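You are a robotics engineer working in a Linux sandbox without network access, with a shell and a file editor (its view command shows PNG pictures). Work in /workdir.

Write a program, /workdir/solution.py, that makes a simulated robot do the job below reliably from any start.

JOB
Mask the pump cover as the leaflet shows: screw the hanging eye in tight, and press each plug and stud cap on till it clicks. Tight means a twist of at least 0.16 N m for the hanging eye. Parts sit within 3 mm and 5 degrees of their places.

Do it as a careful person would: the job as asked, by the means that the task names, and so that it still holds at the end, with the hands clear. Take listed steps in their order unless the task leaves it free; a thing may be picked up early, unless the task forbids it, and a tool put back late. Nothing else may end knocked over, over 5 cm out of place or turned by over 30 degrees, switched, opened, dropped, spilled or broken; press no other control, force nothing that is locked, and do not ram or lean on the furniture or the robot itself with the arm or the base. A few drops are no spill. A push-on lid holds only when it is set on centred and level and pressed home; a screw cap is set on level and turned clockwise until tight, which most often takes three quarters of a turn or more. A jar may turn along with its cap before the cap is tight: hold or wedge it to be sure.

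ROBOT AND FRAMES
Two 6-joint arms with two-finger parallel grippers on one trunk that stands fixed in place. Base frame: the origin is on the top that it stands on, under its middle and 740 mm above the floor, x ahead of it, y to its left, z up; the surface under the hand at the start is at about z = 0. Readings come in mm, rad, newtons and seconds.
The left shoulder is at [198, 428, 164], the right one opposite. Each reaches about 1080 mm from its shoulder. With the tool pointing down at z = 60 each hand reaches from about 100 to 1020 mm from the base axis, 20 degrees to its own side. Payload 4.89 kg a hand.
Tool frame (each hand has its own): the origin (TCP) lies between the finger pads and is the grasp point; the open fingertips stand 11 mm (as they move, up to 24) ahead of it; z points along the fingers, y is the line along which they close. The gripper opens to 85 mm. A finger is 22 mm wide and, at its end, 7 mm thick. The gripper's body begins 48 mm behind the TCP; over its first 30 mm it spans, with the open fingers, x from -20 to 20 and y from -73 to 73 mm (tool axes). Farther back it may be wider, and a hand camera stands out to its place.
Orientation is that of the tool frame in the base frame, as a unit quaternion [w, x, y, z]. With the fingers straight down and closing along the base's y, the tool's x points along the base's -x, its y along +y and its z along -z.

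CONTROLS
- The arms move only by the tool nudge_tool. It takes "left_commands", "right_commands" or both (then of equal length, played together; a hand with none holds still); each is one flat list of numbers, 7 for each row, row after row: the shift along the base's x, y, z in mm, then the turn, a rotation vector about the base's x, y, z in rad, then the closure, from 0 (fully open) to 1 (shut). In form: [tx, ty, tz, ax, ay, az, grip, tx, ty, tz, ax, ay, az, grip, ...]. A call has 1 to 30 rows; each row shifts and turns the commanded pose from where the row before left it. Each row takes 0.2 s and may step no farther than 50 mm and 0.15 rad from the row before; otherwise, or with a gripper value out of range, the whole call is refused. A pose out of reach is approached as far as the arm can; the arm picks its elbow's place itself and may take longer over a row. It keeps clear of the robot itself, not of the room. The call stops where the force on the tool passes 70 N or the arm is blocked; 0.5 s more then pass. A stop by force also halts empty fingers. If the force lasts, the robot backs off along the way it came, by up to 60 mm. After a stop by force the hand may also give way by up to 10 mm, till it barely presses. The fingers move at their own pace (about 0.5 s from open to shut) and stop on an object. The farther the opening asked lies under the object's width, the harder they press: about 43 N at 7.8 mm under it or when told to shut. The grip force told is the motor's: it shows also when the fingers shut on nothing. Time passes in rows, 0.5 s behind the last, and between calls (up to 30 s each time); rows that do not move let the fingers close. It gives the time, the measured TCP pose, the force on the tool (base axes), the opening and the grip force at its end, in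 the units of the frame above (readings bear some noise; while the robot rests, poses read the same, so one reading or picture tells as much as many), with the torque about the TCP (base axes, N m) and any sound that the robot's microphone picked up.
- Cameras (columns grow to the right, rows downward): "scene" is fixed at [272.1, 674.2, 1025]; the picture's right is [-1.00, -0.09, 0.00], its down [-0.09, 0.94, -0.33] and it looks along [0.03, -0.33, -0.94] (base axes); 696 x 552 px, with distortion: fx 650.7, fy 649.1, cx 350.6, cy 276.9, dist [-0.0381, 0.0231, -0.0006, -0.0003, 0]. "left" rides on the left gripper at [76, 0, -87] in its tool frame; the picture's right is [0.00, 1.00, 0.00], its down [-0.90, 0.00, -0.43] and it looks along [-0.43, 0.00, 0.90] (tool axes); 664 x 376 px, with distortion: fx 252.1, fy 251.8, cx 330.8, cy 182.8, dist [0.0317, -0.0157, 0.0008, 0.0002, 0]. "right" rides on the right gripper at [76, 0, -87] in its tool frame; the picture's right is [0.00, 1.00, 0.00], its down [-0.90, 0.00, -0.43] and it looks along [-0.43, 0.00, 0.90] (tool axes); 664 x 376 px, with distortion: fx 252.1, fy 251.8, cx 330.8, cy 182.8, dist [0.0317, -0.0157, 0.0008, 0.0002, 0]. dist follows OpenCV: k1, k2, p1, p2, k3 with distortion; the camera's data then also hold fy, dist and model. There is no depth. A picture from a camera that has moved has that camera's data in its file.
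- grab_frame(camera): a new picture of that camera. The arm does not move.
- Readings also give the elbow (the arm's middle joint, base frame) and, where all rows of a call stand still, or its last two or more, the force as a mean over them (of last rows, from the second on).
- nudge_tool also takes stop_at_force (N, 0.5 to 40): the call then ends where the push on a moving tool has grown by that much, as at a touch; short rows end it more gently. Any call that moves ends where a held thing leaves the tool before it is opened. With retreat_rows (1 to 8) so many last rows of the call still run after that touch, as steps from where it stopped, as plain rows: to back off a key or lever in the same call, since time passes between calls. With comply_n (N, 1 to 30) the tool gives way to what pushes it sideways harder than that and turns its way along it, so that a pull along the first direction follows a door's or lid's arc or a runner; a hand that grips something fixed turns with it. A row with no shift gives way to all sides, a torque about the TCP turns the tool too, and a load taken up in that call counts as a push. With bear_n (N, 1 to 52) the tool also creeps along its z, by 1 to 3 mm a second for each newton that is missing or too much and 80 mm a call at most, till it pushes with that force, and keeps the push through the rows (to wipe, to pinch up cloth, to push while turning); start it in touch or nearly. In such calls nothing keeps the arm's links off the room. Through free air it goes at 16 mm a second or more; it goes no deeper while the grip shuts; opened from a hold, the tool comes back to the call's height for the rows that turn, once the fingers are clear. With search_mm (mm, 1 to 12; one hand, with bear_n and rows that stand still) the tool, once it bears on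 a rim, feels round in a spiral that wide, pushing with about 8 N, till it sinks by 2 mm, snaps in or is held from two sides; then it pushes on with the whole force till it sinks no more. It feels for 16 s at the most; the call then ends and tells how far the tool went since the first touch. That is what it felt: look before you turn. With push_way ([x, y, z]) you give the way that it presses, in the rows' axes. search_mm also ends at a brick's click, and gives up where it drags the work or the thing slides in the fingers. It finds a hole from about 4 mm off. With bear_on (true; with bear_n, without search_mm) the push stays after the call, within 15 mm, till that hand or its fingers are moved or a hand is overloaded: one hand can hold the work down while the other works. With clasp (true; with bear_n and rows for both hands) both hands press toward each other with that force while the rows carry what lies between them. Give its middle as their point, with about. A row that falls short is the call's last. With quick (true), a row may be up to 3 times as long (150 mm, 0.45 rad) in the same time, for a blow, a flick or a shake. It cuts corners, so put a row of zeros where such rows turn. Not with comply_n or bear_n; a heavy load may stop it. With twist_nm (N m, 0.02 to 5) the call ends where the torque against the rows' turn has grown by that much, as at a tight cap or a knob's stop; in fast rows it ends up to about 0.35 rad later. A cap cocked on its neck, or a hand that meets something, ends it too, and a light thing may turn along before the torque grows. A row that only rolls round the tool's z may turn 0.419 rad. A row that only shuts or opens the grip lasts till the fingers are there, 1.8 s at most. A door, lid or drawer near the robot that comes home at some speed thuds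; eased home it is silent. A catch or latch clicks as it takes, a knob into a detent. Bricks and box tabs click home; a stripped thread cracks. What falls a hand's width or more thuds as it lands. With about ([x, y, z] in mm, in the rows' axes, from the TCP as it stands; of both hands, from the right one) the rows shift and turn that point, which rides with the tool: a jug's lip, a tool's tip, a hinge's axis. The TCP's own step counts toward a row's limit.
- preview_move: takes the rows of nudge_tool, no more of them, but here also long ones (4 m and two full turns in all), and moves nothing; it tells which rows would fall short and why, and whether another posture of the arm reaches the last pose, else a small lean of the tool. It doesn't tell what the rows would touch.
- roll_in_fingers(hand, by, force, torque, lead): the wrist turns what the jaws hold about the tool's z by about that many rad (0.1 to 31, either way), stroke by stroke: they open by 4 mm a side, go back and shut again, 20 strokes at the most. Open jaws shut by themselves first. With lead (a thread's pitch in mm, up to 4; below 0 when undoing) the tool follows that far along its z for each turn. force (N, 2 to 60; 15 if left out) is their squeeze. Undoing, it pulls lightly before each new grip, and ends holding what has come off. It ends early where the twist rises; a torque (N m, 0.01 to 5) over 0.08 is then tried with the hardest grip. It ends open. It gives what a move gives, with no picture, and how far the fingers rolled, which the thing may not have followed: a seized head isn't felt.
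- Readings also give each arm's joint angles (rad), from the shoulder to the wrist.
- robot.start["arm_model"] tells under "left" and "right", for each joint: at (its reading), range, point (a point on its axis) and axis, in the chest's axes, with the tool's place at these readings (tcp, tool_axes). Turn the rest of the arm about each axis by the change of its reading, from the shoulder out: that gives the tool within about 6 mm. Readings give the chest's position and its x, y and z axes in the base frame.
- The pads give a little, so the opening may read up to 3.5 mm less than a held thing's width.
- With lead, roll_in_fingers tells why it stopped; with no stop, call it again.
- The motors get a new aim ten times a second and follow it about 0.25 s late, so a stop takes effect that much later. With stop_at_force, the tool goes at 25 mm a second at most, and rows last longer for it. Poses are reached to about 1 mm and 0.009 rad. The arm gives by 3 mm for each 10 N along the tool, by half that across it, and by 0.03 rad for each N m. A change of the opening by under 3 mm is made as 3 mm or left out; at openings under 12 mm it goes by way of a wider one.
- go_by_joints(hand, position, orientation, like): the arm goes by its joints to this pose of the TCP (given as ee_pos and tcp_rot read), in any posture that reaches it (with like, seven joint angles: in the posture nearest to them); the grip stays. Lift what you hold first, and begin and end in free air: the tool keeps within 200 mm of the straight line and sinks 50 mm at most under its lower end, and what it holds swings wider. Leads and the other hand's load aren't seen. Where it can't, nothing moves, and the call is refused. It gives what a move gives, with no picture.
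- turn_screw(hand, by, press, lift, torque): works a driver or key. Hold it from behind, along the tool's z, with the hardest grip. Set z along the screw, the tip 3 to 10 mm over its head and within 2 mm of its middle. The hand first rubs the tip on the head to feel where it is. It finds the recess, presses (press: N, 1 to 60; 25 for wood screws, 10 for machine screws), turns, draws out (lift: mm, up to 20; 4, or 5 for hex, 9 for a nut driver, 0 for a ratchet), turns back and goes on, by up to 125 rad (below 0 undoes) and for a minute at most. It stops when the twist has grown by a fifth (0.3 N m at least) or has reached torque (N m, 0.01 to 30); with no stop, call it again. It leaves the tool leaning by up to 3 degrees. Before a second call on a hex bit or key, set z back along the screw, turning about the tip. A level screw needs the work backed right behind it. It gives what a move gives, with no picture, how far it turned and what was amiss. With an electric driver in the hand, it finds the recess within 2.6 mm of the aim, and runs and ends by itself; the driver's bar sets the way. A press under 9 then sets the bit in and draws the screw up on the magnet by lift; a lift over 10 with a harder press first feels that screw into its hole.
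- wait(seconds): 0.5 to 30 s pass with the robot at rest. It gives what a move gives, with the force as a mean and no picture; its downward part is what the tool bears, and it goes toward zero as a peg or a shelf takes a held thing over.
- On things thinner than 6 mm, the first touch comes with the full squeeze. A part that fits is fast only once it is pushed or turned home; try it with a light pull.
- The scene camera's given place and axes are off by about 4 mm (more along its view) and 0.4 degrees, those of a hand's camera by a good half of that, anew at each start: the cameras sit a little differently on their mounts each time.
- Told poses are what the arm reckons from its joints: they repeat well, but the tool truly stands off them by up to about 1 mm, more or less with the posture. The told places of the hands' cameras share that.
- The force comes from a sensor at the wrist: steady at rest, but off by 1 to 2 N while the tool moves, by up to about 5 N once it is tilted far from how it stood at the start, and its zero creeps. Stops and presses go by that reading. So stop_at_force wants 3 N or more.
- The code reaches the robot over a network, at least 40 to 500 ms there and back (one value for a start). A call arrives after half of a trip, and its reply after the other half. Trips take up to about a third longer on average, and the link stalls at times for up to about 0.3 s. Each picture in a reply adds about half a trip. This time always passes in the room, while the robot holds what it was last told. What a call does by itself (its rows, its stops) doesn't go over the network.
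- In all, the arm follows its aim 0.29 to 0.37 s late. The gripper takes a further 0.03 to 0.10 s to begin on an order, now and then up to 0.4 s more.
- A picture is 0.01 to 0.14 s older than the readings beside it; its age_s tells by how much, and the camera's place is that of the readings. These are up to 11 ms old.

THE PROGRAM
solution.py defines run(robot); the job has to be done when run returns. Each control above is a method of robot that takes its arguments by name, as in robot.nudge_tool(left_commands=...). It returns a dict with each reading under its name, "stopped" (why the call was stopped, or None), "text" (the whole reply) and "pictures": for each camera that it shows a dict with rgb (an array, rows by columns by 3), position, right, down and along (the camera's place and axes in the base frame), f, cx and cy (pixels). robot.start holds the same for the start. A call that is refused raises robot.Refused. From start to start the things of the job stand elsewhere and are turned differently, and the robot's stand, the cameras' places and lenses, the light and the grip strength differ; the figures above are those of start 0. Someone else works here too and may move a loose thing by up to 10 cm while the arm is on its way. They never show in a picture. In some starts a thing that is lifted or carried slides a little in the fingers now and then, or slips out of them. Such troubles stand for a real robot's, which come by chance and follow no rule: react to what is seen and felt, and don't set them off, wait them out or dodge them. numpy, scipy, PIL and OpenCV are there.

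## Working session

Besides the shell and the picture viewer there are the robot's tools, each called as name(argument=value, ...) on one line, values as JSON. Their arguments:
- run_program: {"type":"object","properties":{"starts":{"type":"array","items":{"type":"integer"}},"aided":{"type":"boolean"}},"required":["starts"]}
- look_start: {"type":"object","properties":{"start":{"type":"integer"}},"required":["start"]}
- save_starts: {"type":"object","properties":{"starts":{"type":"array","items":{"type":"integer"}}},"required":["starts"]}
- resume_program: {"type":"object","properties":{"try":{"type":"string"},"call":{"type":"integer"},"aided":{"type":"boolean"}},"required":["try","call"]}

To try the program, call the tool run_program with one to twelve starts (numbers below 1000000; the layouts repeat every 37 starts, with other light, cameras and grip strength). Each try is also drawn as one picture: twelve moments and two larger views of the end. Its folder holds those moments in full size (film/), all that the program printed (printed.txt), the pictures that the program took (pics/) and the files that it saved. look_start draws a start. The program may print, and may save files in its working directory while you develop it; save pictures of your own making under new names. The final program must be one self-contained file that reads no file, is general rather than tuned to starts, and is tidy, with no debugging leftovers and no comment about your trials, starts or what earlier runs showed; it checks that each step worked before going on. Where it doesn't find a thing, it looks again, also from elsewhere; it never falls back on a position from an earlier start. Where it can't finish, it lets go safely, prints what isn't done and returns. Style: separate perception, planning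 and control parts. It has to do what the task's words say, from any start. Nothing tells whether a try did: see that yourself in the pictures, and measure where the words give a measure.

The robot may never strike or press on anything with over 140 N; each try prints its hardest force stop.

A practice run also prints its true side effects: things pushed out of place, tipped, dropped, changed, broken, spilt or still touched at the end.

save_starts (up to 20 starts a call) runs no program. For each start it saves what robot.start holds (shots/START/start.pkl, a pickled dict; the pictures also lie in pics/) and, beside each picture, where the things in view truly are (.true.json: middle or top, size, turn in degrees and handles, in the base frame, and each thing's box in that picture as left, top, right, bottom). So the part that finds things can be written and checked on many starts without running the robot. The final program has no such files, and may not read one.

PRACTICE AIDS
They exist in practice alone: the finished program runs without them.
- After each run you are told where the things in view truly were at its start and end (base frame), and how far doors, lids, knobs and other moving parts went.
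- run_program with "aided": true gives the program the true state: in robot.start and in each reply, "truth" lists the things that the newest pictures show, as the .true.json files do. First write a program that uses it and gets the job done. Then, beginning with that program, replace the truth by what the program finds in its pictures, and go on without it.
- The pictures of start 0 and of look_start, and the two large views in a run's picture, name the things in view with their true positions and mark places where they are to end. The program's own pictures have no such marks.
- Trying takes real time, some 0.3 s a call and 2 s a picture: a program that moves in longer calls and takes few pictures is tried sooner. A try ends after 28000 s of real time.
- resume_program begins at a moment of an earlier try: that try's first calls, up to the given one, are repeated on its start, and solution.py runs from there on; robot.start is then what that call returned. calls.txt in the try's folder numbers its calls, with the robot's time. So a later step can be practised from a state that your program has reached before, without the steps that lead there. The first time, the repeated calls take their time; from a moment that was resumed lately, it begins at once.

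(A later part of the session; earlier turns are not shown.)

View /workdir/tmp/a.png

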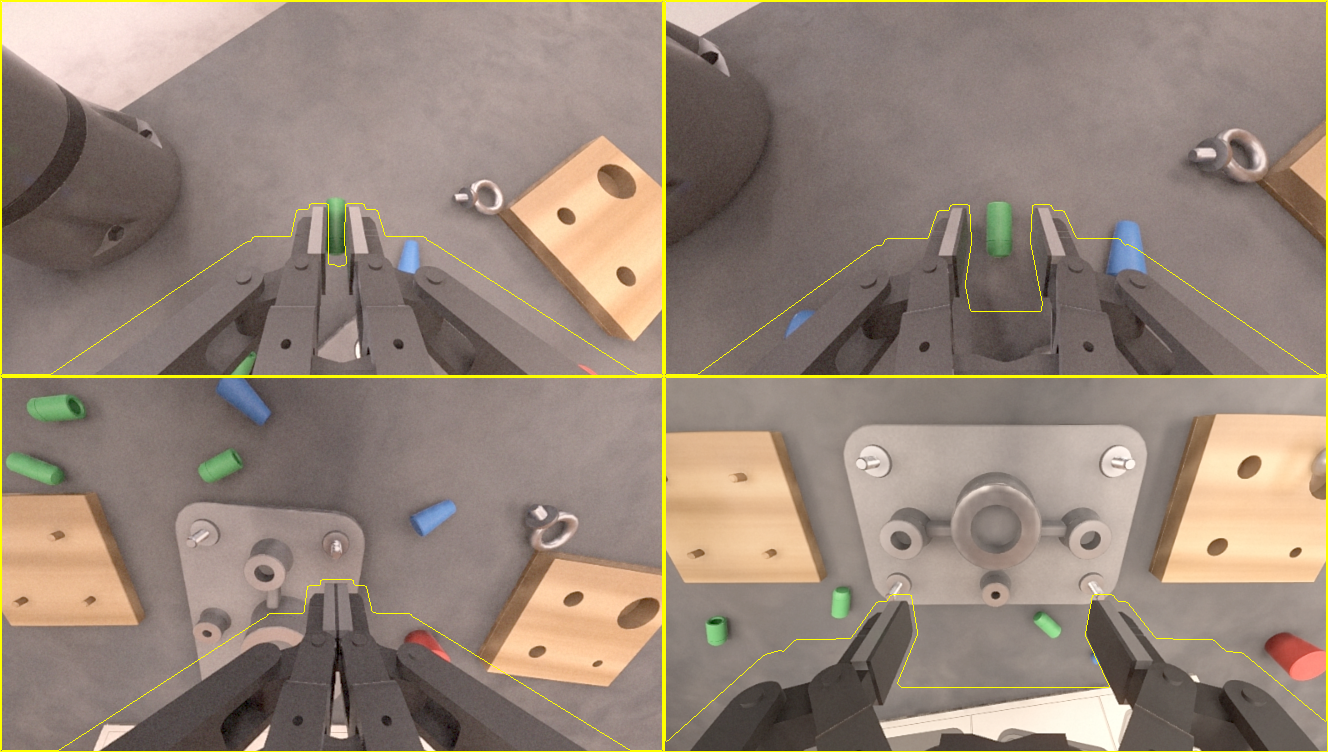

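```bash
cd /workdir && ls -la . dev dev/src tmp runs && cat dev/build.py && cat dev/src/00_head.py dev/src/10_models.py
```

```text
.:
total 68
drwxr-xr-x  8 agent agent  4096 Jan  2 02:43 .
drwxr-xr-x 22 root  root   4096 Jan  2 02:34 ..
drwxr-xr-x  4 agent agent  4096 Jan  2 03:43 dev
drwxr-xr-x  2 agent agent  4096 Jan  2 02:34 pics
drwxr-xr-x 12 agent agent  4096 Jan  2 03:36 runs
drwxr-xr-x 38 agent agent  4096 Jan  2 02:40 shots
-rw-r--r--  1 agent agent 31125 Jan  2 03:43 solution.py
drwxr-xr-x  3 agent agent  4096 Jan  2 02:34 start0
drwxr-xr-x  2 agent agent  4096 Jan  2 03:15 tmp

dev:
total 72
drwxr-xr-x 4 agent agent  4096 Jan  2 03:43 .
drwxr-xr-x 8 agent agent  4096 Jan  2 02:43 ..
drwxr-xr-x 2 agent agent  4096 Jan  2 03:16 __pycache__
-rw-r--r-- 1 agent agent   269 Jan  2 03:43 build.py
-rw-r--r-- 1 agent agent  1856 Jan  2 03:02 cov0.py
-rw-r--r-- 1 agent agent  1058 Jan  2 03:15 exp.py
-rw-r--r-- 1 agent agent  4470 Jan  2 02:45 lib0.py
-rw-r--r-- 1 agent agent 29558 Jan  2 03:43 sol.py
drwxr-xr-x 2 agent agent  4096 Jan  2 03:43 src
-rw-r--r-- 1 agent agent  1566 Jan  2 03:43 x_preview.py

dev/src:
total 52
drwxr-xr-x 2 agent agent  4096 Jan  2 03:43 .
drwxr-xr-x 4 agent agent  4096 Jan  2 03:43 ..
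-rw-r--r-- 1 agent agent  4713 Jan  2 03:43 00_head.py
-rw-r--r-- 1 agent agent 10733 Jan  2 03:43 10_models.py
-rw-r--r-- 1 agent agent  4346 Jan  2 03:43 20_view.py
-rw-r--r-- 1 agent agent  5161 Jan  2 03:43 30_motion.py
-rw-r--r-- 1 agent agent  4605 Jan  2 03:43 40_arm.py

runs:
total 48
drwxr-xr-x 12 agent agent 4096 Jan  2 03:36 .
drwxr-xr-x  8 agent agent 4096 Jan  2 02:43 ..
drwxr-xr-x  3 agent agent 4096 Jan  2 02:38 002_start1
drwxr-xr-x  4 agent agent 4096 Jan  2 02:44 004_start12
drwxr-xr-x  4 agent agent 4096 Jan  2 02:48 005_start12
drwxr-xr-x  4 agent agent 4096 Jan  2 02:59 006_start1
drwxr-xr-x  4 agent agent 4096 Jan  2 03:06 007_start1
drwxr-xr-x  4 agent agent 4096 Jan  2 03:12 008_start1
drwxr-xr-x  4 agent agent 4096 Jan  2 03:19 009_start13
drwxr-xr-x  4 agent agent 4096 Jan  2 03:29 010_start13
drwxr-xr-x  4 agent agent 4096 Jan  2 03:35 011_start13
drwxr-xr-x  4 agent agent 4096 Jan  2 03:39 012_start1

tmp:
total 4740
drwxr-xr-x 2 agent agent    4096 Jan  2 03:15 .
drwxr-xr-x 8 agent agent    4096 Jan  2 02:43 ..
-rw-r--r-- 1 agent agent 1430354 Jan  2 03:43 a.png
-rw-r--r-- 1 agent agent  833351 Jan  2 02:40 m0.jpg
-rw-r--r-- 1 agent agent  839504 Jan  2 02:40 m1.jpg
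-rw-r--r-- 1 agent agent  834387 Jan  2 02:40 m2.jpg
-rw-r--r-- 1 agent agent  867839 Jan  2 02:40 m3.jpg
-rw-r--r-- 1 agent agent     502 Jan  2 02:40 mont.py
-rw-r--r-- 1 agent agent     627 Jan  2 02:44 sheet.py
-rw-r--r-- 1 agent agent     946 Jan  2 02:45 t1.py
-rw-r--r-- 1 agent agent    1054 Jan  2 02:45 t2.py
-rw-r--r-- 1 agent agent    2961 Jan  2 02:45 t3.py
-rw-r--r-- 1 agent agent    2610 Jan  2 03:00 t4.py
-rw-r--r-- 1 agent agent    1266 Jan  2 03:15 t5.py
-rw-r--r-- 1 agent agent     856 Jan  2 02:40 truth.py
import sys,glob
src=''.join(open(f).read() for f in sorted(glob.glob('/workdir/dev/src/*.py')))
open('/workdir/dev/sol.py','w').write(src)
for extra in sys.argv[1:]: src+='\n'+open('/workdir/dev/'+extra).read()
open('/workdir/solution.py','w').write(src.rstrip()+'\n')
"""Mask a pump cover: hanging eye, large plug, two small plugs, four stud caps, in that order.

The arm nearer to the cover looks the bench over with its hand camera, and calibrates that camera
on the cover. It takes each part with a slanted hand, turns it upright and stands it in its seat.
Then it comes from above, to screw the eye tight or to press a plug or cap till it snaps.
Lengths are in mm and angles in rad; places are in the base frame unless said otherwise.
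"""
from dataclasses import dataclass, field, replace
from functools import cached_property, lru_cache
from itertools import product

import cv2
import numpy as np
from numpy.linalg import norm
from scipy.ndimage import map_coordinates
from scipy.optimize import least_squares
from scipy.spatial.transform import Rotation

# ======================================================================================
# Geometry
# ======================================================================================

EX, EY, UP = np.eye(3)
rad = np.radians


def unit(v):
    v = np.asarray(v, float)
    return v / np.maximum(norm(v, axis=-1, keepdims=True), 1e-12)


def turn(vector):
    return Rotation.from_rotvec(vector).as_matrix()


def turn_vector(matrix):
    return Rotation.from_matrix(matrix).as_rotvec()


def heading(azimuth):
    return np.stack([np.cos(azimuth), np.sin(azimuth), np.zeros_like(azimuth, float)], -1)


def azimuth_of(v):
    return float(np.arctan2(v[1], v[0]))


def angle_between(a, b):
    return float(np.arccos(np.clip(unit(a) @ unit(b), -1, 1)))


def around(count):
    return np.arange(count) * 2 * np.pi / count


def at_height(point, z):
    return np.array([point[0], point[1], z], float)


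def axes_from(z, y=None):
    """Axes with the given z, and with y as near as may be to the given one (level if none)."""
    z = unit(z)
    if y is None:
        y = np.cross(UP, z) if abs(z[2]) < 0.999 else EY
    x = unit(np.cross(y, z))
    return np.column_stack([x, np.cross(z, x), z])


def pointing_down(azimuth, tilt=0.0):
    """Tool axes with the camera's side toward azimuth; a positive tilt swings the fingers that way."""
    return axes_from(-UP, np.cross(-UP, heading(azimuth))) @ turn(EY * tilt)


@dataclass(frozen=True, eq=False)
class Pose:
    p: np.ndarray
    R: np.ndarray = field(default_factory=lambda: np.eye(3))

    def __matmul__(self, other):
        return Pose(self.p + self.R @ other.p, self.R @ other.R)

    def __call__(self, points):
        return np.asarray(points, float) @ self.R.T + self.p

    def local(self, points):
        return (np.asarray(points, float) - self.p) @ self.R

    def inverse(self):
        return Pose(-self.R.T @ self.p, self.R.T)

    def shifted(self, shift):
        return Pose(self.p + shift, self.R)

    def stepped(self, step):
        """Moved by a shift and a turn vector, both along its own axes."""
        return self @ Pose(np.asarray(step[:3], float), turn(step[3:6]))

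    def toward(self, other, share):
        swing = turn_vector(other.R @ self.R.T)
        return Pose(self.p + share * (other.p - self.p), turn(share * swing) @ self.R)

    def gap(self, other):
        return norm(other.p - self.p), norm(turn_vector(other.R @ self.R.T))

    @property
    def axis(self):
        return self.R[:, 2]


def flat_pose(x, y, yaw, z=0.0):
    return Pose(np.array([x, y, z], float), turn(UP * yaw))


@dataclass(frozen=True, eq=False)
class Solid:
    """A prism along its own z with a rounded rectangle as its section: a box, a rod or a plate."""
    pose: Pose
    half: tuple
    radius: float = 0.0

    def moved(self, pose):
        return Solid(pose @ self.pose, self.half, self.radius)

    def distance(self, points):
        q = np.abs(self.pose.local(points)) - self.half
        side = norm(np.maximum(q[..., :2], 0), axis=-1) + np.minimum(q[..., :2].max(-1), 0) - self.radius
        return np.hypot(np.maximum(side, 0), np.maximum(q[..., 2], 0)) + np.minimum(np.maximum(side, q[..., 2]), 0)

    @cached_property
    def corners(self):
        rim = [np.sign(d) * self.half + self.radius * d for d in heading(around(12) + 0.1)]
        return self.pose([p + UP * z for p in rim for z in (-self.half[2], self.half[2])])


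def box(xs, ys, zs, radius=0.0):
    spans = np.array([xs, ys, zs], float)
    half = np.abs(spans[:, 1] - spans[:, 0]) / 2 - [radius, radius, 0]
    return Solid(Pose(spans.mean(1)), tuple(half), radius)


def rod(start, end, radius):
    start, end = np.asarray(start, float), np.asarray(end, float)
    return Solid(Pose((start + end) / 2, axes_from(end - start)), (0, 0, norm(end - start) / 2), radius)


def pillar(x, y, top, radius):
    return rod((x, y, 0), (x, y, top), radius)


# ======================================================================================
# Shapes of the things and of the robot
# ======================================================================================

@dataclass(frozen=True)
class Kind:
    """A sort of part. Its z axis points up when it is fitted; its origin is its (ring's) middle."""
    name: str
    profile: tuple      # (height, radius) from the lower end up
    channel: int = -1   # the colour channel that stands out; none for bare steel
    rest_slope: float = 0.0     # of its axis, as it lies on its side
    rest_height: float = 0.0    # of its origin, as it lies on its side

    @property
    def foot(self):
        return -self.profile[0][0]

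    @property
    def top(self):
        return RING_RADIUS + RING_TUBE if self is EYE else self.profile[-1][0]

    def radius_at(self, height):
        return float(np.interp(height, *np.transpose(self.profile)))


RING_RADIUS, RING_TUBE = 14.0, 3.9      # the eye's ring lies in its own y-z plane
THREAD_PITCH = 1.25
EYE = Kind("hanging eye", ((-35, 4), (-22.1, 4), (-22, 10), (-19, 9.6), (-16, 7.8), (-14, 5.5)), -1, rad(-10), 6.6)
LARGE_PLUG = Kind("large plug", ((-16.5, 14.3), (16.5, 19.0)), 0, rad(8), 16.5)
SMALL_PLUG = Kind("small plug", ((-15.4, 5.45), (15.4, 9.55)), 2, rad(7.6), 7.4)
CAP = Kind("stud cap", ((-14.25, 6.85), (11.0, 6.85), (14.25, 4.85)), 1, 0.0, 7.0)
COLOURED = (LARGE_PLUG, SMALL_PLUG, CAP)


@dataclass(frozen=True)
class Seat:
    """Where a part goes, in the cover's frame."""
    kind: Kind
    mouth: tuple    # the middle of the bore's rim or of the stud's tip
    depth: float    # how far past the mouth the part's lower end comes by its own weight
    entry: float    # how far the hand leads it in


STUDS = [(x, y) for x in (-85, 85) for y in (-50.2, 50.2)]
SEATS = ([Seat(EYE, (0, 51.3, 30), 7.0, 6.0), Seat(LARGE_PLUG, (0, -11.8, 50), 12.5, 9.0)]
         + [Seat(SMALL_PLUG, (x, 0, 38), 10.5, 7.0) for x in (-67, 67)]
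         + [Seat(CAP, (x, y, 35), 18.3, 9.0) for x, y in STUDS])

# The cover's machined edges as (x, y, z, radius), and its plate as (half length, half width, height).
COVER_CIRCLES = ([(0, -11.8, 50, r) for r in (16.6, 28.6)] + [(0, 51.3, 30, r) for r in (4.0, 11.1)]
                 + [(x, 0, 38, r) for x in (-67, 67) for r in (7.26, 14.5)] + [(x, y, 15, 10) for x, y in STUDS])
COVER_PLATE = (108.2, 73.4, 11.5)
COVER_BOSSES = [pillar(0, -11.8, 50, 28.6), pillar(0, 51.3, 30, 11.1), pillar(-67, 0, 38, 14.5), pillar(67, 0, 38, 14.5)]
COVER_STUDS = [pillar(x, y, 35, 4) for x, y in STUDS]
COVER_SOLIDS = ([box((-110, 110), (-75, 75), (0, 12), 16), box((-67, 67), (-5, 5), (0, 26))]
                + COVER_BOSSES + COVER_STUDS + [pillar(x, y, 15, 10) for x, y in STUDS])

# The leaflet's sheet leans back toward its own +y; its origin is the middle of its foot.
SHEET_HALF_WIDTH, SHEET_RISE = 210.0, np.array([0, 134.0, 265.0])
LEAFLET_SOLIDS = [Solid(Pose(SHEET_RISE / 2, axes_from(SHEET_RISE)), (1, SHEET_HALF_WIDTH, norm(SHEET_RISE) / 2), 6),
                  box((-200, 200), (70, 195), (0, 130)), box((-200, 200), (20, 195), (0, 30))]

BENCH = box((-3000, 3000), (-3000, 3000), (-100, 0))
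POST_SOLIDS = [pillar(0, 0, 50, 53), box((-105, 62), (-45, 45), (45, 105), 25), rod((-15, 0, 60), (-170, 0, 1000), 28)]

FULL_OPENING = 85.3
PAD_HALF_WIDTH = 11.0
CAMERA_IN_TOOL = Pose(np.array([76.0, 0, -87.0]), axes_from((-0.4305, 0, 0.9026), (-0.9026, 0, -0.4305)))
CAMERA_SLANT = rad(25.5)


def tip_reach(opening):
    """How far the fingertips stand ahead of the TCP; they swing on links of 57 mm."""
    return 24.3 - 57.15 * (1 - np.sqrt(1 - (opening / 114.3 - 0.094) ** 2))


@lru_cache(maxsize=None)
def finger_solids(opening):
    """What the fingers hide from the hand's camera, in the tool frame."""
    tip, solids = tip_reach(opening), []
    for side in (-1, 1):
        inner = side * opening / 2
        solids += [box((-11, 11), (inner, inner + side * 7.5), (tip - 38, tip)),
                   box((-8, 8), (inner + side * 7, inner + side * 14), (tip - 38, tip - 1)),
                   box((-15, 15), (inner + side, inner + side * 27), (tip - 54, tip - 32))]
        for root, thick in ((14, 11), (58 + opening / 9, 11)):
            link = rod((0, inner + side * (10 if root < 20 else 22), tip - 42), (0, side * root, -66), thick)
            solids.append(replace(link, half=(0, 9, link.half[2])))
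    return solids + [box((-22, 22), (-42, 42), (-70, -45))]


@lru_cache(maxsize=None)
def hand_balls(opening):
    """The hand as balls (x, y, z, radius) in the tool frame: tight at the pads, generous farther back."""
    tip, balls = tip_reach(opening), []
    for side in (-1, 1):
        inner = opening / 2
        balls += [(x, side * (inner + y), tip - z, 0) for x in np.linspace(-11, 11, 7) for y in (0, 3.5, 7)
                  for z in (0, 3.5, 7, 11, 15, 20, 26, 32) if abs(x) == 11 or y != 3.5 or z == 0]
        balls += [(x, side * (inner + 9.5), tip - z, 4) for x in (-4, 4) for z in (10, 15, 20, 26, 32)]
        balls += [(x, side * (inner + y), tip - 45, 13) for x in (-5, 5) for y in (8, 18)]
        for share in (0.33, 0.66, 1):
            y, z = (inner + 18) * (1 - share) + (54 + opening / 7) * share, (tip - 45) * (1 - share) - (62 + opening / 4) * share
            balls += [(x, side * y, z, 14) for x in (-7, 7)]
        balls += [(0, side * 18, -70, 26), (-44, side * 8, -92, 18), (-44, side * 8, -109, 18)]
    balls += [(0, 0, -z, 45) for z in (118, 145, 175, 205, 240)] + [(84, 0, -98, 26), (55, 0, -113, 14)]
    return np.array(balls, float)


@lru_cache(maxsize=None)
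def part_balls(kind):
    """A part as balls (x, y, z, radius) in its own frame."""
    low, high = kind.profile[0][0], kind.profile[-1][0]
    heights = np.linspace(low + kind.radius_at(low), high - kind.radius_at(high), 6)
    balls = [(0, 0, h, kind.radius_at(h)) for h in heights]
    if kind is EYE:
        balls += [(0, RING_RADIUS * c, RING_RADIUS * s, RING_TUBE) for c, s, _ in heading(around(20))]
    return np.array(balls, float)


@dataclass(eq=False)
class Part:
    kind: Kind
    pose: Pose
    doubt: float = 0.0      # how far it may be from this pose

    def solids(self):
        pose, kind = self.pose, self.kind
        if kind is EYE:
            pieces = [((-RING_TUBE, 0, 0), (RING_TUBE, 0, 0), kind.top), (-22 * UP, -15 * UP, 10), (-35 * UP, -22 * UP, 4)]
        else:
            cuts = np.linspace(-kind.foot, kind.top, 2 if kind is CAP else 4)
            pieces = [(a * UP, b * UP, max(kind.radius_at(a), kind.radius_at(b))) for a, b in zip(cuts, cuts[1:])]
        grown = [(a - unit(np.subtract(b, a)) * self.doubt, b + unit(np.subtract(b, a)) * self.doubt, r + self.doubt)
                 for a, b, r in pieces]
        return [rod(*piece).moved(pose) for piece in grown]


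class Chain:
    """Kinematics of one arm, with the elbow up and the wrist ahead. The left arm mirrors the right."""
    UPPER, FORE, OFFSET, WRIST, TOOL = 425.0, 392.0, 134.0, 100.0, 242.1

    def __init__(self, side, start):
        model = start["arm_model"][side]
        self.shoulder = np.add(model["point"][0], start["chest position"])
        self.mirror = np.array([1.0, 1.0 if side == "right" else -1.0, 1.0])
        self.limits = np.delete(model["range"], 2, axis=0) + [0.06, -0.06]
        self.limits[4] = 0.4, np.pi - 0.4

    def frames(self, q):
        """For rows of joint angles: tool places, tool axes, and each link as (start, end, radius)."""
        pan, lift, bend, pitch, yaw, roll = np.atleast_2d(q).T[..., None]
        ahead = heading(pan[:, 0])
        side = np.cross(UP, ahead)
        elbow = self.UPPER * (np.sin(lift) * ahead + np.cos(lift) * UP)
        wrist = elbow + self.FORE * (np.sin(lift + bend) * ahead + np.cos(lift + bend) * UP)
        dip = lift + bend - pitch
        out = np.cos(dip) * ahead - np.sin(dip) * UP
        z = np.sin(yaw) * np.cross(side, out) + np.cos(yaw) * side
        x = -np.cos(roll) * out - np.sin(roll) * np.cross(z, out)
        knee = wrist + self.OFFSET * side
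        hub = knee + self.WRIST * out
        links = [(0 * side - 150 * UP, 0 * side - 90 * UP, 72), (0 * side - 90 * UP, 0 * side + 20 * UP, 62),
                 (0 * side, 158 * side, 62), (138 * side, elbow + 138 * side, 54), (elbow + 150 * side, elbow, 60),
                 (elbow + 7 * side, wrist + 7 * side, 42), (wrist - 13 * side, knee, 44),
                 (knee - 10 * out, hub + 10 * out, 44), (hub - 20 * z, hub, 44)]
        m = self.mirror
        axes = np.stack([x, np.cross(z, x), z], -1) * m[:, None] * m
        links = [(self.shoulder + a * m, self.shoulder + b * m, r) for a, b, r in links]
        return self.shoulder + (hub + self.TOOL * z) * m, axes, links

    def pose(self, q):
        places, axes, _ = self.frames(q)
        return Pose(places[0], axes[0])

    def joints(self, pose):
        """The joint angles for a tool pose, whatever their limits; None if there are none."""
        m = self.mirror
        x, _, z = (pose.R * m[:, None] * m).T
        hub = (pose.p - self.shoulder) * m - self.TOOL * z
        if norm(hub[:2]) <= self.OFFSET:
            return None
        pan = azimuth_of(hub) - np.arcsin(self.OFFSET / norm(hub[:2]))
        ahead = heading(pan)
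        dip = np.arctan2(-z @ ahead, -z[2])
        out = np.cos(dip) * ahead - np.sin(dip) * UP
        wrist = hub - self.WRIST * out
        reach, rise = wrist @ ahead, wrist[2]
        cosine = (reach ** 2 + rise ** 2 - self.UPPER ** 2 - self.FORE ** 2) / (2 * self.UPPER * self.FORE)
        if abs(cosine) > 1:
            return None
        bend = np.arccos(cosine)
        lift = np.arctan2(reach, rise) - np.arctan2(self.FORE * np.sin(bend), self.UPPER + self.FORE * cosine)
        yaw = np.arccos(z[1] * ahead[0] - z[0] * ahead[1])
        return np.array([pan, lift, bend, lift + bend - dip, yaw, np.arctan2(-x @ np.cross(z, out), -x @ out)])

    def allowed(self, q):
        """Which rows of joint angles lie within the limits and clear of the singular postures."""
        q = np.atleast_2d(q)
        lift, fore = q[:, 1], q[:, 1] + q[:, 2]
        ahead = self.UPPER * np.sin(lift) + self.FORE * np.sin(fore) + self.WRIST * np.cos(fore - q[:, 3])
        return ((q >= self.limits[:, 0]) & (q <= self.limits[:, 1])).all(1) & (ahead > 70) & (q[:, 2] > 0.3)

    def solids(self, q):
        places, axes, links = self.frames(q)
        hand = [box((-60, 105), (-80, 80), (-125, -55)), box((-22, 22), (-80, 80), (-55, 25)), rod(-242 * UP, -120 * UP, 45)]
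        return ([rod(a[0] - r * unit(b[0] - a[0]), b[0] + r * unit(b[0] - a[0]), r) for a, b, r in links]
                + [solid.moved(Pose(places[0], axes[0])) for solid in hand])
```

```bash
cd /workdir && cat dev/src/20_view.py dev/src/30_motion.py dev/src/40_arm.py dev/x_preview.py
```

```text
# ======================================================================================
# Perception: pictures
# ======================================================================================

class Mount:
    """How a camera truly sits, as a small step (shift, turn) from its told place."""
    SPREAD = np.array([2.5, 2.5, 2.5, rad(0.25), rad(0.25), rad(0.25)])

    def __init__(self):
        self.step = np.zeros(6)


class View:
    """A picture with its camera. For a hand's camera, opening is that of the fingers in front of it."""

    def __init__(self, picture, mount, opening=None):
        self.rgb, self.mount, self.opening = picture["rgb"], mount, opening
        self.told = Pose(np.array(picture["position"], float), axes_from(picture["along"], picture["down"]))
        self.focal = np.array([picture["f"], picture.get("fy", picture["f"])], float)
        self.centre = np.array([picture["cx"], picture["cy"]], float)
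        self.distortion = np.array(picture.get("dist", np.zeros(5)), float)
        self.size = np.array(self.rgb.shape[1::-1])

    @property
    def camera(self):
        return self.told.stepped(self.mount.step)

    @property
    def tool(self):
        return self.told @ CAMERA_IN_TOOL.inverse()

    def project(self, points, camera=None):
        seen = (camera or self.camera).local(points)
        x, y = np.moveaxis(np.clip(seen[..., :2] / np.maximum(seen[..., 2:], 1.0), -2, 2), -1, 0)
        k1, k2, p1, p2, k3 = self.distortion
        r2 = x * x + y * y
        bounded = np.minimum(r2, 2.6)
        gain = 1 + bounded * (k1 + bounded * (k2 + bounded * k3))
        bent = np.stack([x * gain + 2 * p1 * x * y + p2 * (r2 + 2 * x * x), y * gain + p1 * (r2 + 2 * y * y) + 2 * p2 * x * y], -1)
        return np.where(seen[..., 2:] > 1, bent * self.focal + self.centre, -1000.0)

    def rays(self, pixels):
        matrix = np.array([[self.focal[0], 0, self.centre[0]], [0, self.focal[1], self.centre[1]], [0, 0, 1]])
        flat = cv2.undistortPoints(np.asarray(pixels, float).reshape(-1, 1, 2), matrix, self.distortion).reshape(-1, 2)
        return unit(np.c_[flat, np.ones(len(flat))] @ self.camera.R.T)

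    def on_level(self, pixels, z):
        """Where the rays of these pixels meet a level plane."""
        rays, eye = self.rays(pixels), self.camera.p
        return eye + rays * ((z - eye[2]) / np.minimum(rays[:, 2:], -1e-3))

    def scale(self, point):
        """Pixels to the mm at a point."""
        return self.focal[0] / max(self.camera.local(point)[2], 1.0)

    def sample(self, image, pixels, outside=0):
        flat = np.asarray(pixels, np.float32).reshape(-1, 2)
        rows = np.pad(flat, ((0, -len(flat) % 1024), (0, 0))).reshape(-1, 1024, 2)
        values = cv2.remap(image, rows, None, cv2.INTER_LINEAR, borderValue=outside)
        return values.reshape(-1, *image.shape[2:])[:len(flat)].reshape(*np.shape(pixels)[:-1], *image.shape[2:])

    def covered_by(self, solids, grow=0):
        """A mask of the pixels that these solids cover."""
        mask, camera = np.zeros(self.rgb.shape[:2], np.uint8), self.camera
        for solid in solids:
            corners = solid.corners[camera.local(solid.corners)[:, 2] > 10]
            if len(corners) > 2:
                cv2.fillConvexPoly(mask, cv2.convexHull(np.round(self.project(corners, camera)).astype(np.int32)), 1)
        return cv2.dilate(mask, cv2.getStructuringElement(cv2.MORPH_ELLIPSE, (2 * grow + 1,) * 2))

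    @cached_property
    def clear(self):
        """1 where the picture shows the room rather than the hand's own fingers."""
        mask = np.ones(self.rgb.shape[:2], np.float32)
        if self.opening is not None:
            mask -= self.covered_by([solid.moved(self.tool) for solid in finger_solids(round(self.opening))], 2)
        mask[:2], mask[-2:], mask[:, :2], mask[:, -2:] = 0, 0, 0, 0
        return mask

    def shows(self, points):
        return self.sample(self.clear, self.project(points)) > 0.99

    @cached_property
    def grey(self):
        return cv2.GaussianBlur(self.rgb.astype(np.float32).mean(2), (0, 0), 0.7)

    @cached_property
    def slope(self):
        """The gradient of the brightness' logarithm."""
        level = np.log(self.grey + 12)
        return np.dstack([cv2.Sobel(level, cv2.CV_32F, dx, 1 - dx, scale=1 / 8) for dx in (1, 0)])


# ======================================================================================
# Planning: free space
# ======================================================================================

class Failure(Exception):
    """A step that did not work out."""


class Space:
    """Tells where one arm can go among given solids, with a given opening and maybe a part in hand."""
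    LINK_MARGIN, SELF_MARGIN = 12.0, 6.0

    def __init__(self, chain, solids, opening, held=None):
        self.chain, self.solids = chain, solids
        self.hand = hand_balls(round(opening))
        if held is not None:
            balls = part_balls(held.kind)
            self.hand = np.vstack([self.hand, np.c_[held.pose(balls[:, :3]), balls[:, 3]]])

    def _room(self, points, radii):
        """The least distance between the solids and each row of balls; capped where nothing is near."""
        room = np.full(len(points), 60.0)
        middles = points.mean(1)
        spans = (norm(points - middles[:, None], axis=-1) + radii).max(1)
        for solid in self.solids:
            near = solid.distance(middles) - spans < room
            if near.any():
                room[near] = np.minimum(room[near], (solid.distance(points[near]) - radii).min(1))
        return room

    def hand_room(self, places, axes):
        points = places[:, None] + self.hand[:, :3] @ np.swapaxes(axes, 1, 2)
        front = self.hand[:, 2] > -25
        return np.minimum(*(self._room(points[:, group], self.hand[group, 3]) for group in (front, ~front)))

    def link_room(self, places, axes, links):
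        def string(chosen):
            shares = [np.linspace(0, 1, 2 + int(norm(b[0] - a[0]) / 40))[:, None] for a, b, _ in chosen]
            return (np.concatenate([a[:, None] + s * (b - a)[:, None] for (a, b, _), s in zip(chosen, shares)], 1),
                    np.concatenate([np.full(len(s), r) for (_, _, r), s in zip(chosen, shares)]))

        def off_link(link, points, radii):
            a, b, radius = link
            along = (b - a)[:, None]
            share = np.clip(((points - a[:, None]) * along).sum(-1) / (along ** 2).sum(-1), 0, 1)
            return (norm(points - a[:, None] - share[..., None] * along, axis=-1) - radii - radius).min(1)

        room = self._room(*string(links[2:])) - self.LINK_MARGIN
        hand = self.hand[(self.hand[:, 3] >= 4) & (self.hand[:, 2] > -180)]
        hand_points = places[:, None] + hand[:, :3] @ np.swapaxes(axes, 1, 2)
        wrist = string(links[6:])
        gaps = [off_link(link, hand_points, hand[:, 3]) for link in links[:6]] + [off_link(link, *wrist) for link in links[:4]]
        return np.minimum(room, np.min(gaps, 0) - self.SELF_MARGIN)

    def room(self, q):
        """The free room about the arm at each row of joint angles; below zero where it cannot be."""
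        places, axes, links = self.chain.frames(q)
        room = np.minimum(self.hand_room(places, axes), 10 + self.link_room(places, axes, links) * 10)
        return np.where(self.chain.allowed(q), room, -100.0)

    def room_at(self, *poses):
        joints = [self.chain.joints(pose) for pose in poses]
        if any(q is None for q in joints) or np.ptp(joints, axis=0).max() > 2:
            return -100.0
        return float(self.room(np.array(joints)).min())

    def _free(self, a, b, margin):
        """Whether the straight way in joint space keeps the margin, which tapers off at tight ends."""
        count = 2 + int(np.abs(b - a).max() / 0.05)
        shares = np.linspace(0, 1, count)
        if count > 12 and self.room(a + shares[3:-3:4, None] * (b - a)).min() < min(0, *self.room([a, b])) - 1:
            return False
        room = self.room(a + shares[:, None] * (b - a))
        steps = np.arange(count)
        wanted = np.minimum(margin, np.minimum(room[0] - 1 + 2 * steps, room[-1] - 1 + 2 * steps[::-1]))
        return bool((room >= wanted).all())

    def route(self, start, goal, margin=15.0):
        """Joint waypoints from start to goal: straight if free, else the shortest found by one or two detours."""
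        if self._free(start, goal, margin):
            return [start, goal]
        rng = np.random.default_rng(0)
        vias = []
        for spread in np.repeat([0.15, 0.3, 0.5, 0.8], 60):
            via = start + rng.uniform(-0.1, 1.1, 6 if spread > 0.2 else 1) * (goal - start) + rng.normal(0, spread, 6) * [0.7, 0.6, 0.6, 0.7, 0.5, 1]
            vias.append(via - [0, 0.1, 0.3, 0.4, 0, 0] * rng.uniform(0, 1.5, 1))
        vias = np.array(vias)
        vias = vias[self.room(vias) > margin]
        vias = vias[np.argsort(norm(vias - start, axis=1) + norm(vias - goal, axis=1))]
        from_start, to_goal = [], []
        for via in vias[:60]:
            first, second = self._free(start, via, margin), self._free(via, goal, margin)
            if first and second:
                return [start, via, goal]
            from_start += [via] * first
            to_goal += [via] * second
        for a, b in product(from_start[:8], to_goal[:8]):
            if self._free(a, b, margin):
                return [start, a, b, goal]
        raise Failure("no free way for the arm")


# ======================================================================================
# Control: one arm
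# ======================================================================================

class Link:
    """The line to the robot; keeps its newest readings."""

    def __init__(self, robot):
        self.robot, self.reading = robot, robot.start

    def call(self, control, **arguments):
        try:
            self.reading = getattr(self.robot, control)(**arguments)
        except self.robot.Refused as refusal:
            raise Failure(f"{control} was refused: {refusal}") from refusal
        return self.reading


class Arm:
    """Moves of one arm. Each starts from the measured pose, so errors do not add up."""
    STEP, TURN_STEP, ROLL_STEP, MOST_ROWS = 45.0, 0.14, 0.4, 30

    def __init__(self, link, side):
        self.link, self.side = link, side
        self.chain = Chain(side, link.robot.start)
        self.mount = Mount()
        self.asked = FULL_OPENING
        self.held = None    # the part in the fingers, with its pose in the tool frame

    def _read(self, name):
        return np.array(self.link.reading[f"{self.side}_{name}"], float)

    @property
    def pose(self):
        return Pose(self._read("ee_pos"), Rotation.from_quat(np.roll(self._read("tcp_rot"), -1)).as_matrix())

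    @property
    def joints(self):
        return np.delete(self._read("joint angles"), 2)

    @property
    def force(self):
        return self._read("ft_force")

    @property
    def twist(self):
        return float(self._read("moment")[2])

    @property
    def opening(self):
        return float(self._read("gripper_width"))

    def look(self):
        picture = self.link.robot.grab_frame(camera=self.side)["pictures"][self.side]
        return View(picture, self.mount, self.opening)

    def send(self, steps, **options):
        """Plays steps (shift, turn); returns why they were cut short, or None."""
        closure = float(np.clip(1 - self.asked / FULL_OPENING, 0, 1))
        for first in range(0, len(steps), self.MOST_ROWS):
            rows = [float(x) for step in steps[first:first + self.MOST_ROWS] for x in (*step, closure)]
            reply = self.link.call("nudge_tool", **{f"{self.side}_commands": rows}, **options)
            if reply["stopped"]:
                return reply["stopped"]
            if "out of reach" in reply["text"]:
                return "out of reach"
        return None

    def _through(self, poses, **options):
        return self.send([(*(b.p - a.p), *turn_vector(b.R @ a.R.T)) for a, b in zip(poses, poses[1:])], **options)

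    def glide(self, goal, step=STEP, **options):
        """Goes straight to a pose; returns why it was cut short, or None."""
        start = self.pose
        way, swing = start.gap(goal)
        count = int(max(way / step, swing / self.TURN_STEP)) + 1
        return self._through([start.toward(goal, k / count) for k in range(count + 1)], **options)

    def move(self, goal, **options):
        """Goes straight to a pose, through free air."""
        stop = self.glide(goal, **options)
        if stop:
            raise Failure(stop)

    def settle(self, goal, tolerance=0.4):
        """Works off what the last move left of the way to a pose."""
        for _ in range(3):
            way, swing = self.pose.gap(goal)
            if way < tolerance and swing < 0.012:
                return
            self.move(goal)

    def follow(self, waypoints):
        """Goes along straight lines in joint space."""
        poses = [self.chain.pose(waypoints[0])]
        for a, b in zip(waypoints, waypoints[1:]):
            places, axes, _ = self.chain.frames(np.linspace(a, b, 200))
            swings = Rotation.from_matrix(axes[1:] @ np.swapaxes(axes[:-1], 1, 2)).magnitude()
            effort = np.cumsum(np.maximum.reduce([norm(np.diff(places, axis=0), axis=1) / self.STEP, swings / self.TURN_STEP,
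                                                  np.full(199, np.abs(b - a).max() / 199 / 0.2)]) + 1e-9)
            count = int(effort[-1]) + 1
            shares = np.interp(np.arange(1, count + 1) / count * effort[-1], effort, np.arange(1, 200) / 199)
            poses += [self.chain.pose(a + share * (b - a)) for share in shares]
        stop = self._through(poses)
        if stop:
            raise Failure(stop)

    def set_opening(self, opening):
        self.asked = opening
        return self.send([np.zeros(6)])

    def rest(self):
        """Stands still for a moment; returns the mean force."""
        self.link.call("wait", seconds=0.5)
        return self.force


def run(robot):
    link=Link(robot); L=Arm(link,'left'); R=Arm(link,'right')
    q=R.joints; sp=Space(R.chain,[BENCH],85)
    R.move(R.pose.shifted(UP*(400-R.pose.p[2])))
    R.follow([R.joints,np.array([q[0],-.55,1.45,.9,np.pi/2,q[5]])]); print(R.joints,R.pose.p)
    L.follow([L.joints,L.chain.joints(Pose(np.array([330,230,250.]),pointing_down(rad(135))))])
    rng=np.random.default_rng(1); sp=Space(L.chain,[BENCH],30); sp2=Space(L.chain,[BENCH]+POST_SOLIDS,30)
    L.set_opening(30); n=0
    while n<110:
        post=n>=70
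        c=(heading(rng.uniform(-1,2))*rng.uniform(40,160) if post else np.array([60,420,0])+heading(rng.uniform(-1.8,.3))*rng.uniform(100,260))+UP*rng.uniform(30,100)
        P=Pose(c,pointing_down(rng.uniform(0,7),rng.uniform(-.9,.9))); q=L.chain.joints(P)
        if q is None or not L.chain.allowed(q)[0]: continue
        pl,ax,li=L.chain.frames(q); lr=sp.link_room(pl,ax,li)[0]; hr=sp2.hand_room(pl,ax)[0]
        if post and not (-25<hr<15 and lr>10): continue
        if not post and not (-35<lr<20 and hr>0): continue
        try: W=sp.route(L.joints,L.chain.joints(P.shifted(UP*0)),5)
        except Failure: W=[L.joints,q]
        poses=[L.chain.pose(a+t*(b-a)) for a,b in zip(W,W[1:]) for t in np.linspace(0,1,9)]
        rows=[float(x) for a,b in zip(poses,poses[1:]) for x in (*(b.p-a.p),*turn_vector(b.R@a.R.T),.65)]
        r=robot.preview_move(left_commands=rows); n+=1
        print('post' if post else 'self',round(hr if post else lr),len(poses)-1,r['text'][:230].replace('\n',' | '), list(r.keys()) if n==1 else '')
```

run_program(starts=[1])

```text
start 1: the program ran to its end; ended at 26 s after 114 calls; force stops 0; side effects: none; picture: runs/013_start1/film.png
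truly, at the start (base frame, mm): pump cover middle [332.0, 190.0, 25.0], turned 129.0 degrees; large plug middle [456.0, 269.0, 17.0], turned 113.0 degrees; small plug middle [356.0, 357.0, 7.0], turned 5.0 degrees; small plug middle [206.0, 317.0, 7.0], turned -70.0 degrees; stud cap middle [126.0, 178.0, 7.0], turned 21.0 degrees; stud cap middle [217.0, 271.0, 7.0], turned -111.0 degrees; stud cap middle [120.0, 226.0, 7.0], turned -132.0 degrees; stud cap middle [288.0, 367.0, 7.0], turned -89.0 degrees; hanging eye middle [427.0, 415.0, 8.0], turned 96.0 degrees; leaflet middle [504.0, -2.0, 133.0], turned -136.0 degrees; peg board middle [159.0, 103.0, 11.0], turned -135.0 degrees
truly, at the end (base frame, mm): pump cover middle [332.0, 190.0, 25.0], turned 129.0 degrees; large plug middle [456.0, 269.0, 17.0], turned 113.0 degrees; small plug middle [356.0, 357.0, 7.0], turned 5.0 degrees; small plug middle [206.0, 317.0, 7.0], turned -70.0 degrees; stud cap middle [126.0, 178.0, 7.0], turned 21.0 degrees; stud cap middle [217.0, 271.0, 7.0], turned -111.0 degrees; stud cap middle [120.0, 226.0, 7.0], turned -132.0 degrees; stud cap middle [288.0, 367.0, 7.0], turned -89.0 degrees; hanging eye middle [427.0, 415.0, 8.0], turned 96.0 degrees; peg board middle [159.0, 103.0, 11.0], turned -135.0 degrees; leaflet middle [504.0, -2.0, 133.0], turned -136.0 degrees; plug block middle [533.0, 388.0, 11.0], turned -145.0 degrees
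row 8: the arm would meet the robot's body; short by 10.0 mm and 0.035 rad; no clear posture reaches the last pose from here) 
post -14 8 every row is in reach 
post -22 8 left hand would fall short: row 8 (row 8: the arm would meet the robot's body; short by 20.0 mm and 0.052 rad; no clear posture reaches the last pose from here; it does with the tool turned by [0.14, 0.175, 0.14] rad about the bas 
post -8 8 every row is in reach 
post 11 8 every row is in reach 
post 11 8 every row is in reach 
post -23 8 left hand would fall short: row 8 (row 8: the arm would meet the robot's body; short by 24.0 mm and 0.14 rad; no clear posture reaches the last pose from here; it does with the tool turned by [-0.105, 0.175, -0.157] rad about the  
post -2 8 every row is in reach 
post -9 8 every row is in reach 
post -18 8 every row is in reach 
post -8 8 every row is in reach 
post 4 8 left hand would fall short: row 8 (row 8: the arm would meet the robot's body; short by 27.0 mm and 0.087 rad; no clear posture reaches the last pose from here; it does with the tool turned by [0.209, 0.105, 0.105] rad about the b 
post 7 8 left hand would fall short: row 8 (row 8: the arm would meet the robot's body; short by 17.0 mm and 0.07 rad; no clear posture reaches the last pose from here; it does with the tool turned by [-0.14, -0.157, 0.157] rad about the b 
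post -5 8 left hand would fall short: row 8 (row 8: the arm would meet the robot's body; short by 6.0 mm and 0.017 rad; no clear posture reaches the last pose from here; it does with the tool turned by [0.244, -0.017, -0.07] rad about the b 
post -20 8 left hand would fall short: row 8 (row 8: the arm would meet the robot's body; short by 14.0 mm and 0.07 rad; no clear posture reaches the last pose from here) 
post -16 8 left hand would fall short: row 8 (row 8: the arm would meet the robot's body; short by 17.0 mm and 0.07 rad; no clear posture reaches the last pose from here; it does with the tool turned by [-0.175, 0.192, 0.0] rad about the bas 
post -2 8 left hand would fall short: row 7, 8 (row 7: the arm would meet the robot's body; short by 56.0 mm and 0.192 rad; another posture of the arm reaches the last pose) 
post 6 8 every row is in reach 
post 9 8 every row is in reach 
post -22 8 left hand would fall short: row 8 (row 8: the arm would meet the robot's body; short by 13.0 mm and 0.017 rad; no clear posture reaches the last pose from here; it does with the tool turned by [-0.244, 0.087, -0.052] rad about the
```

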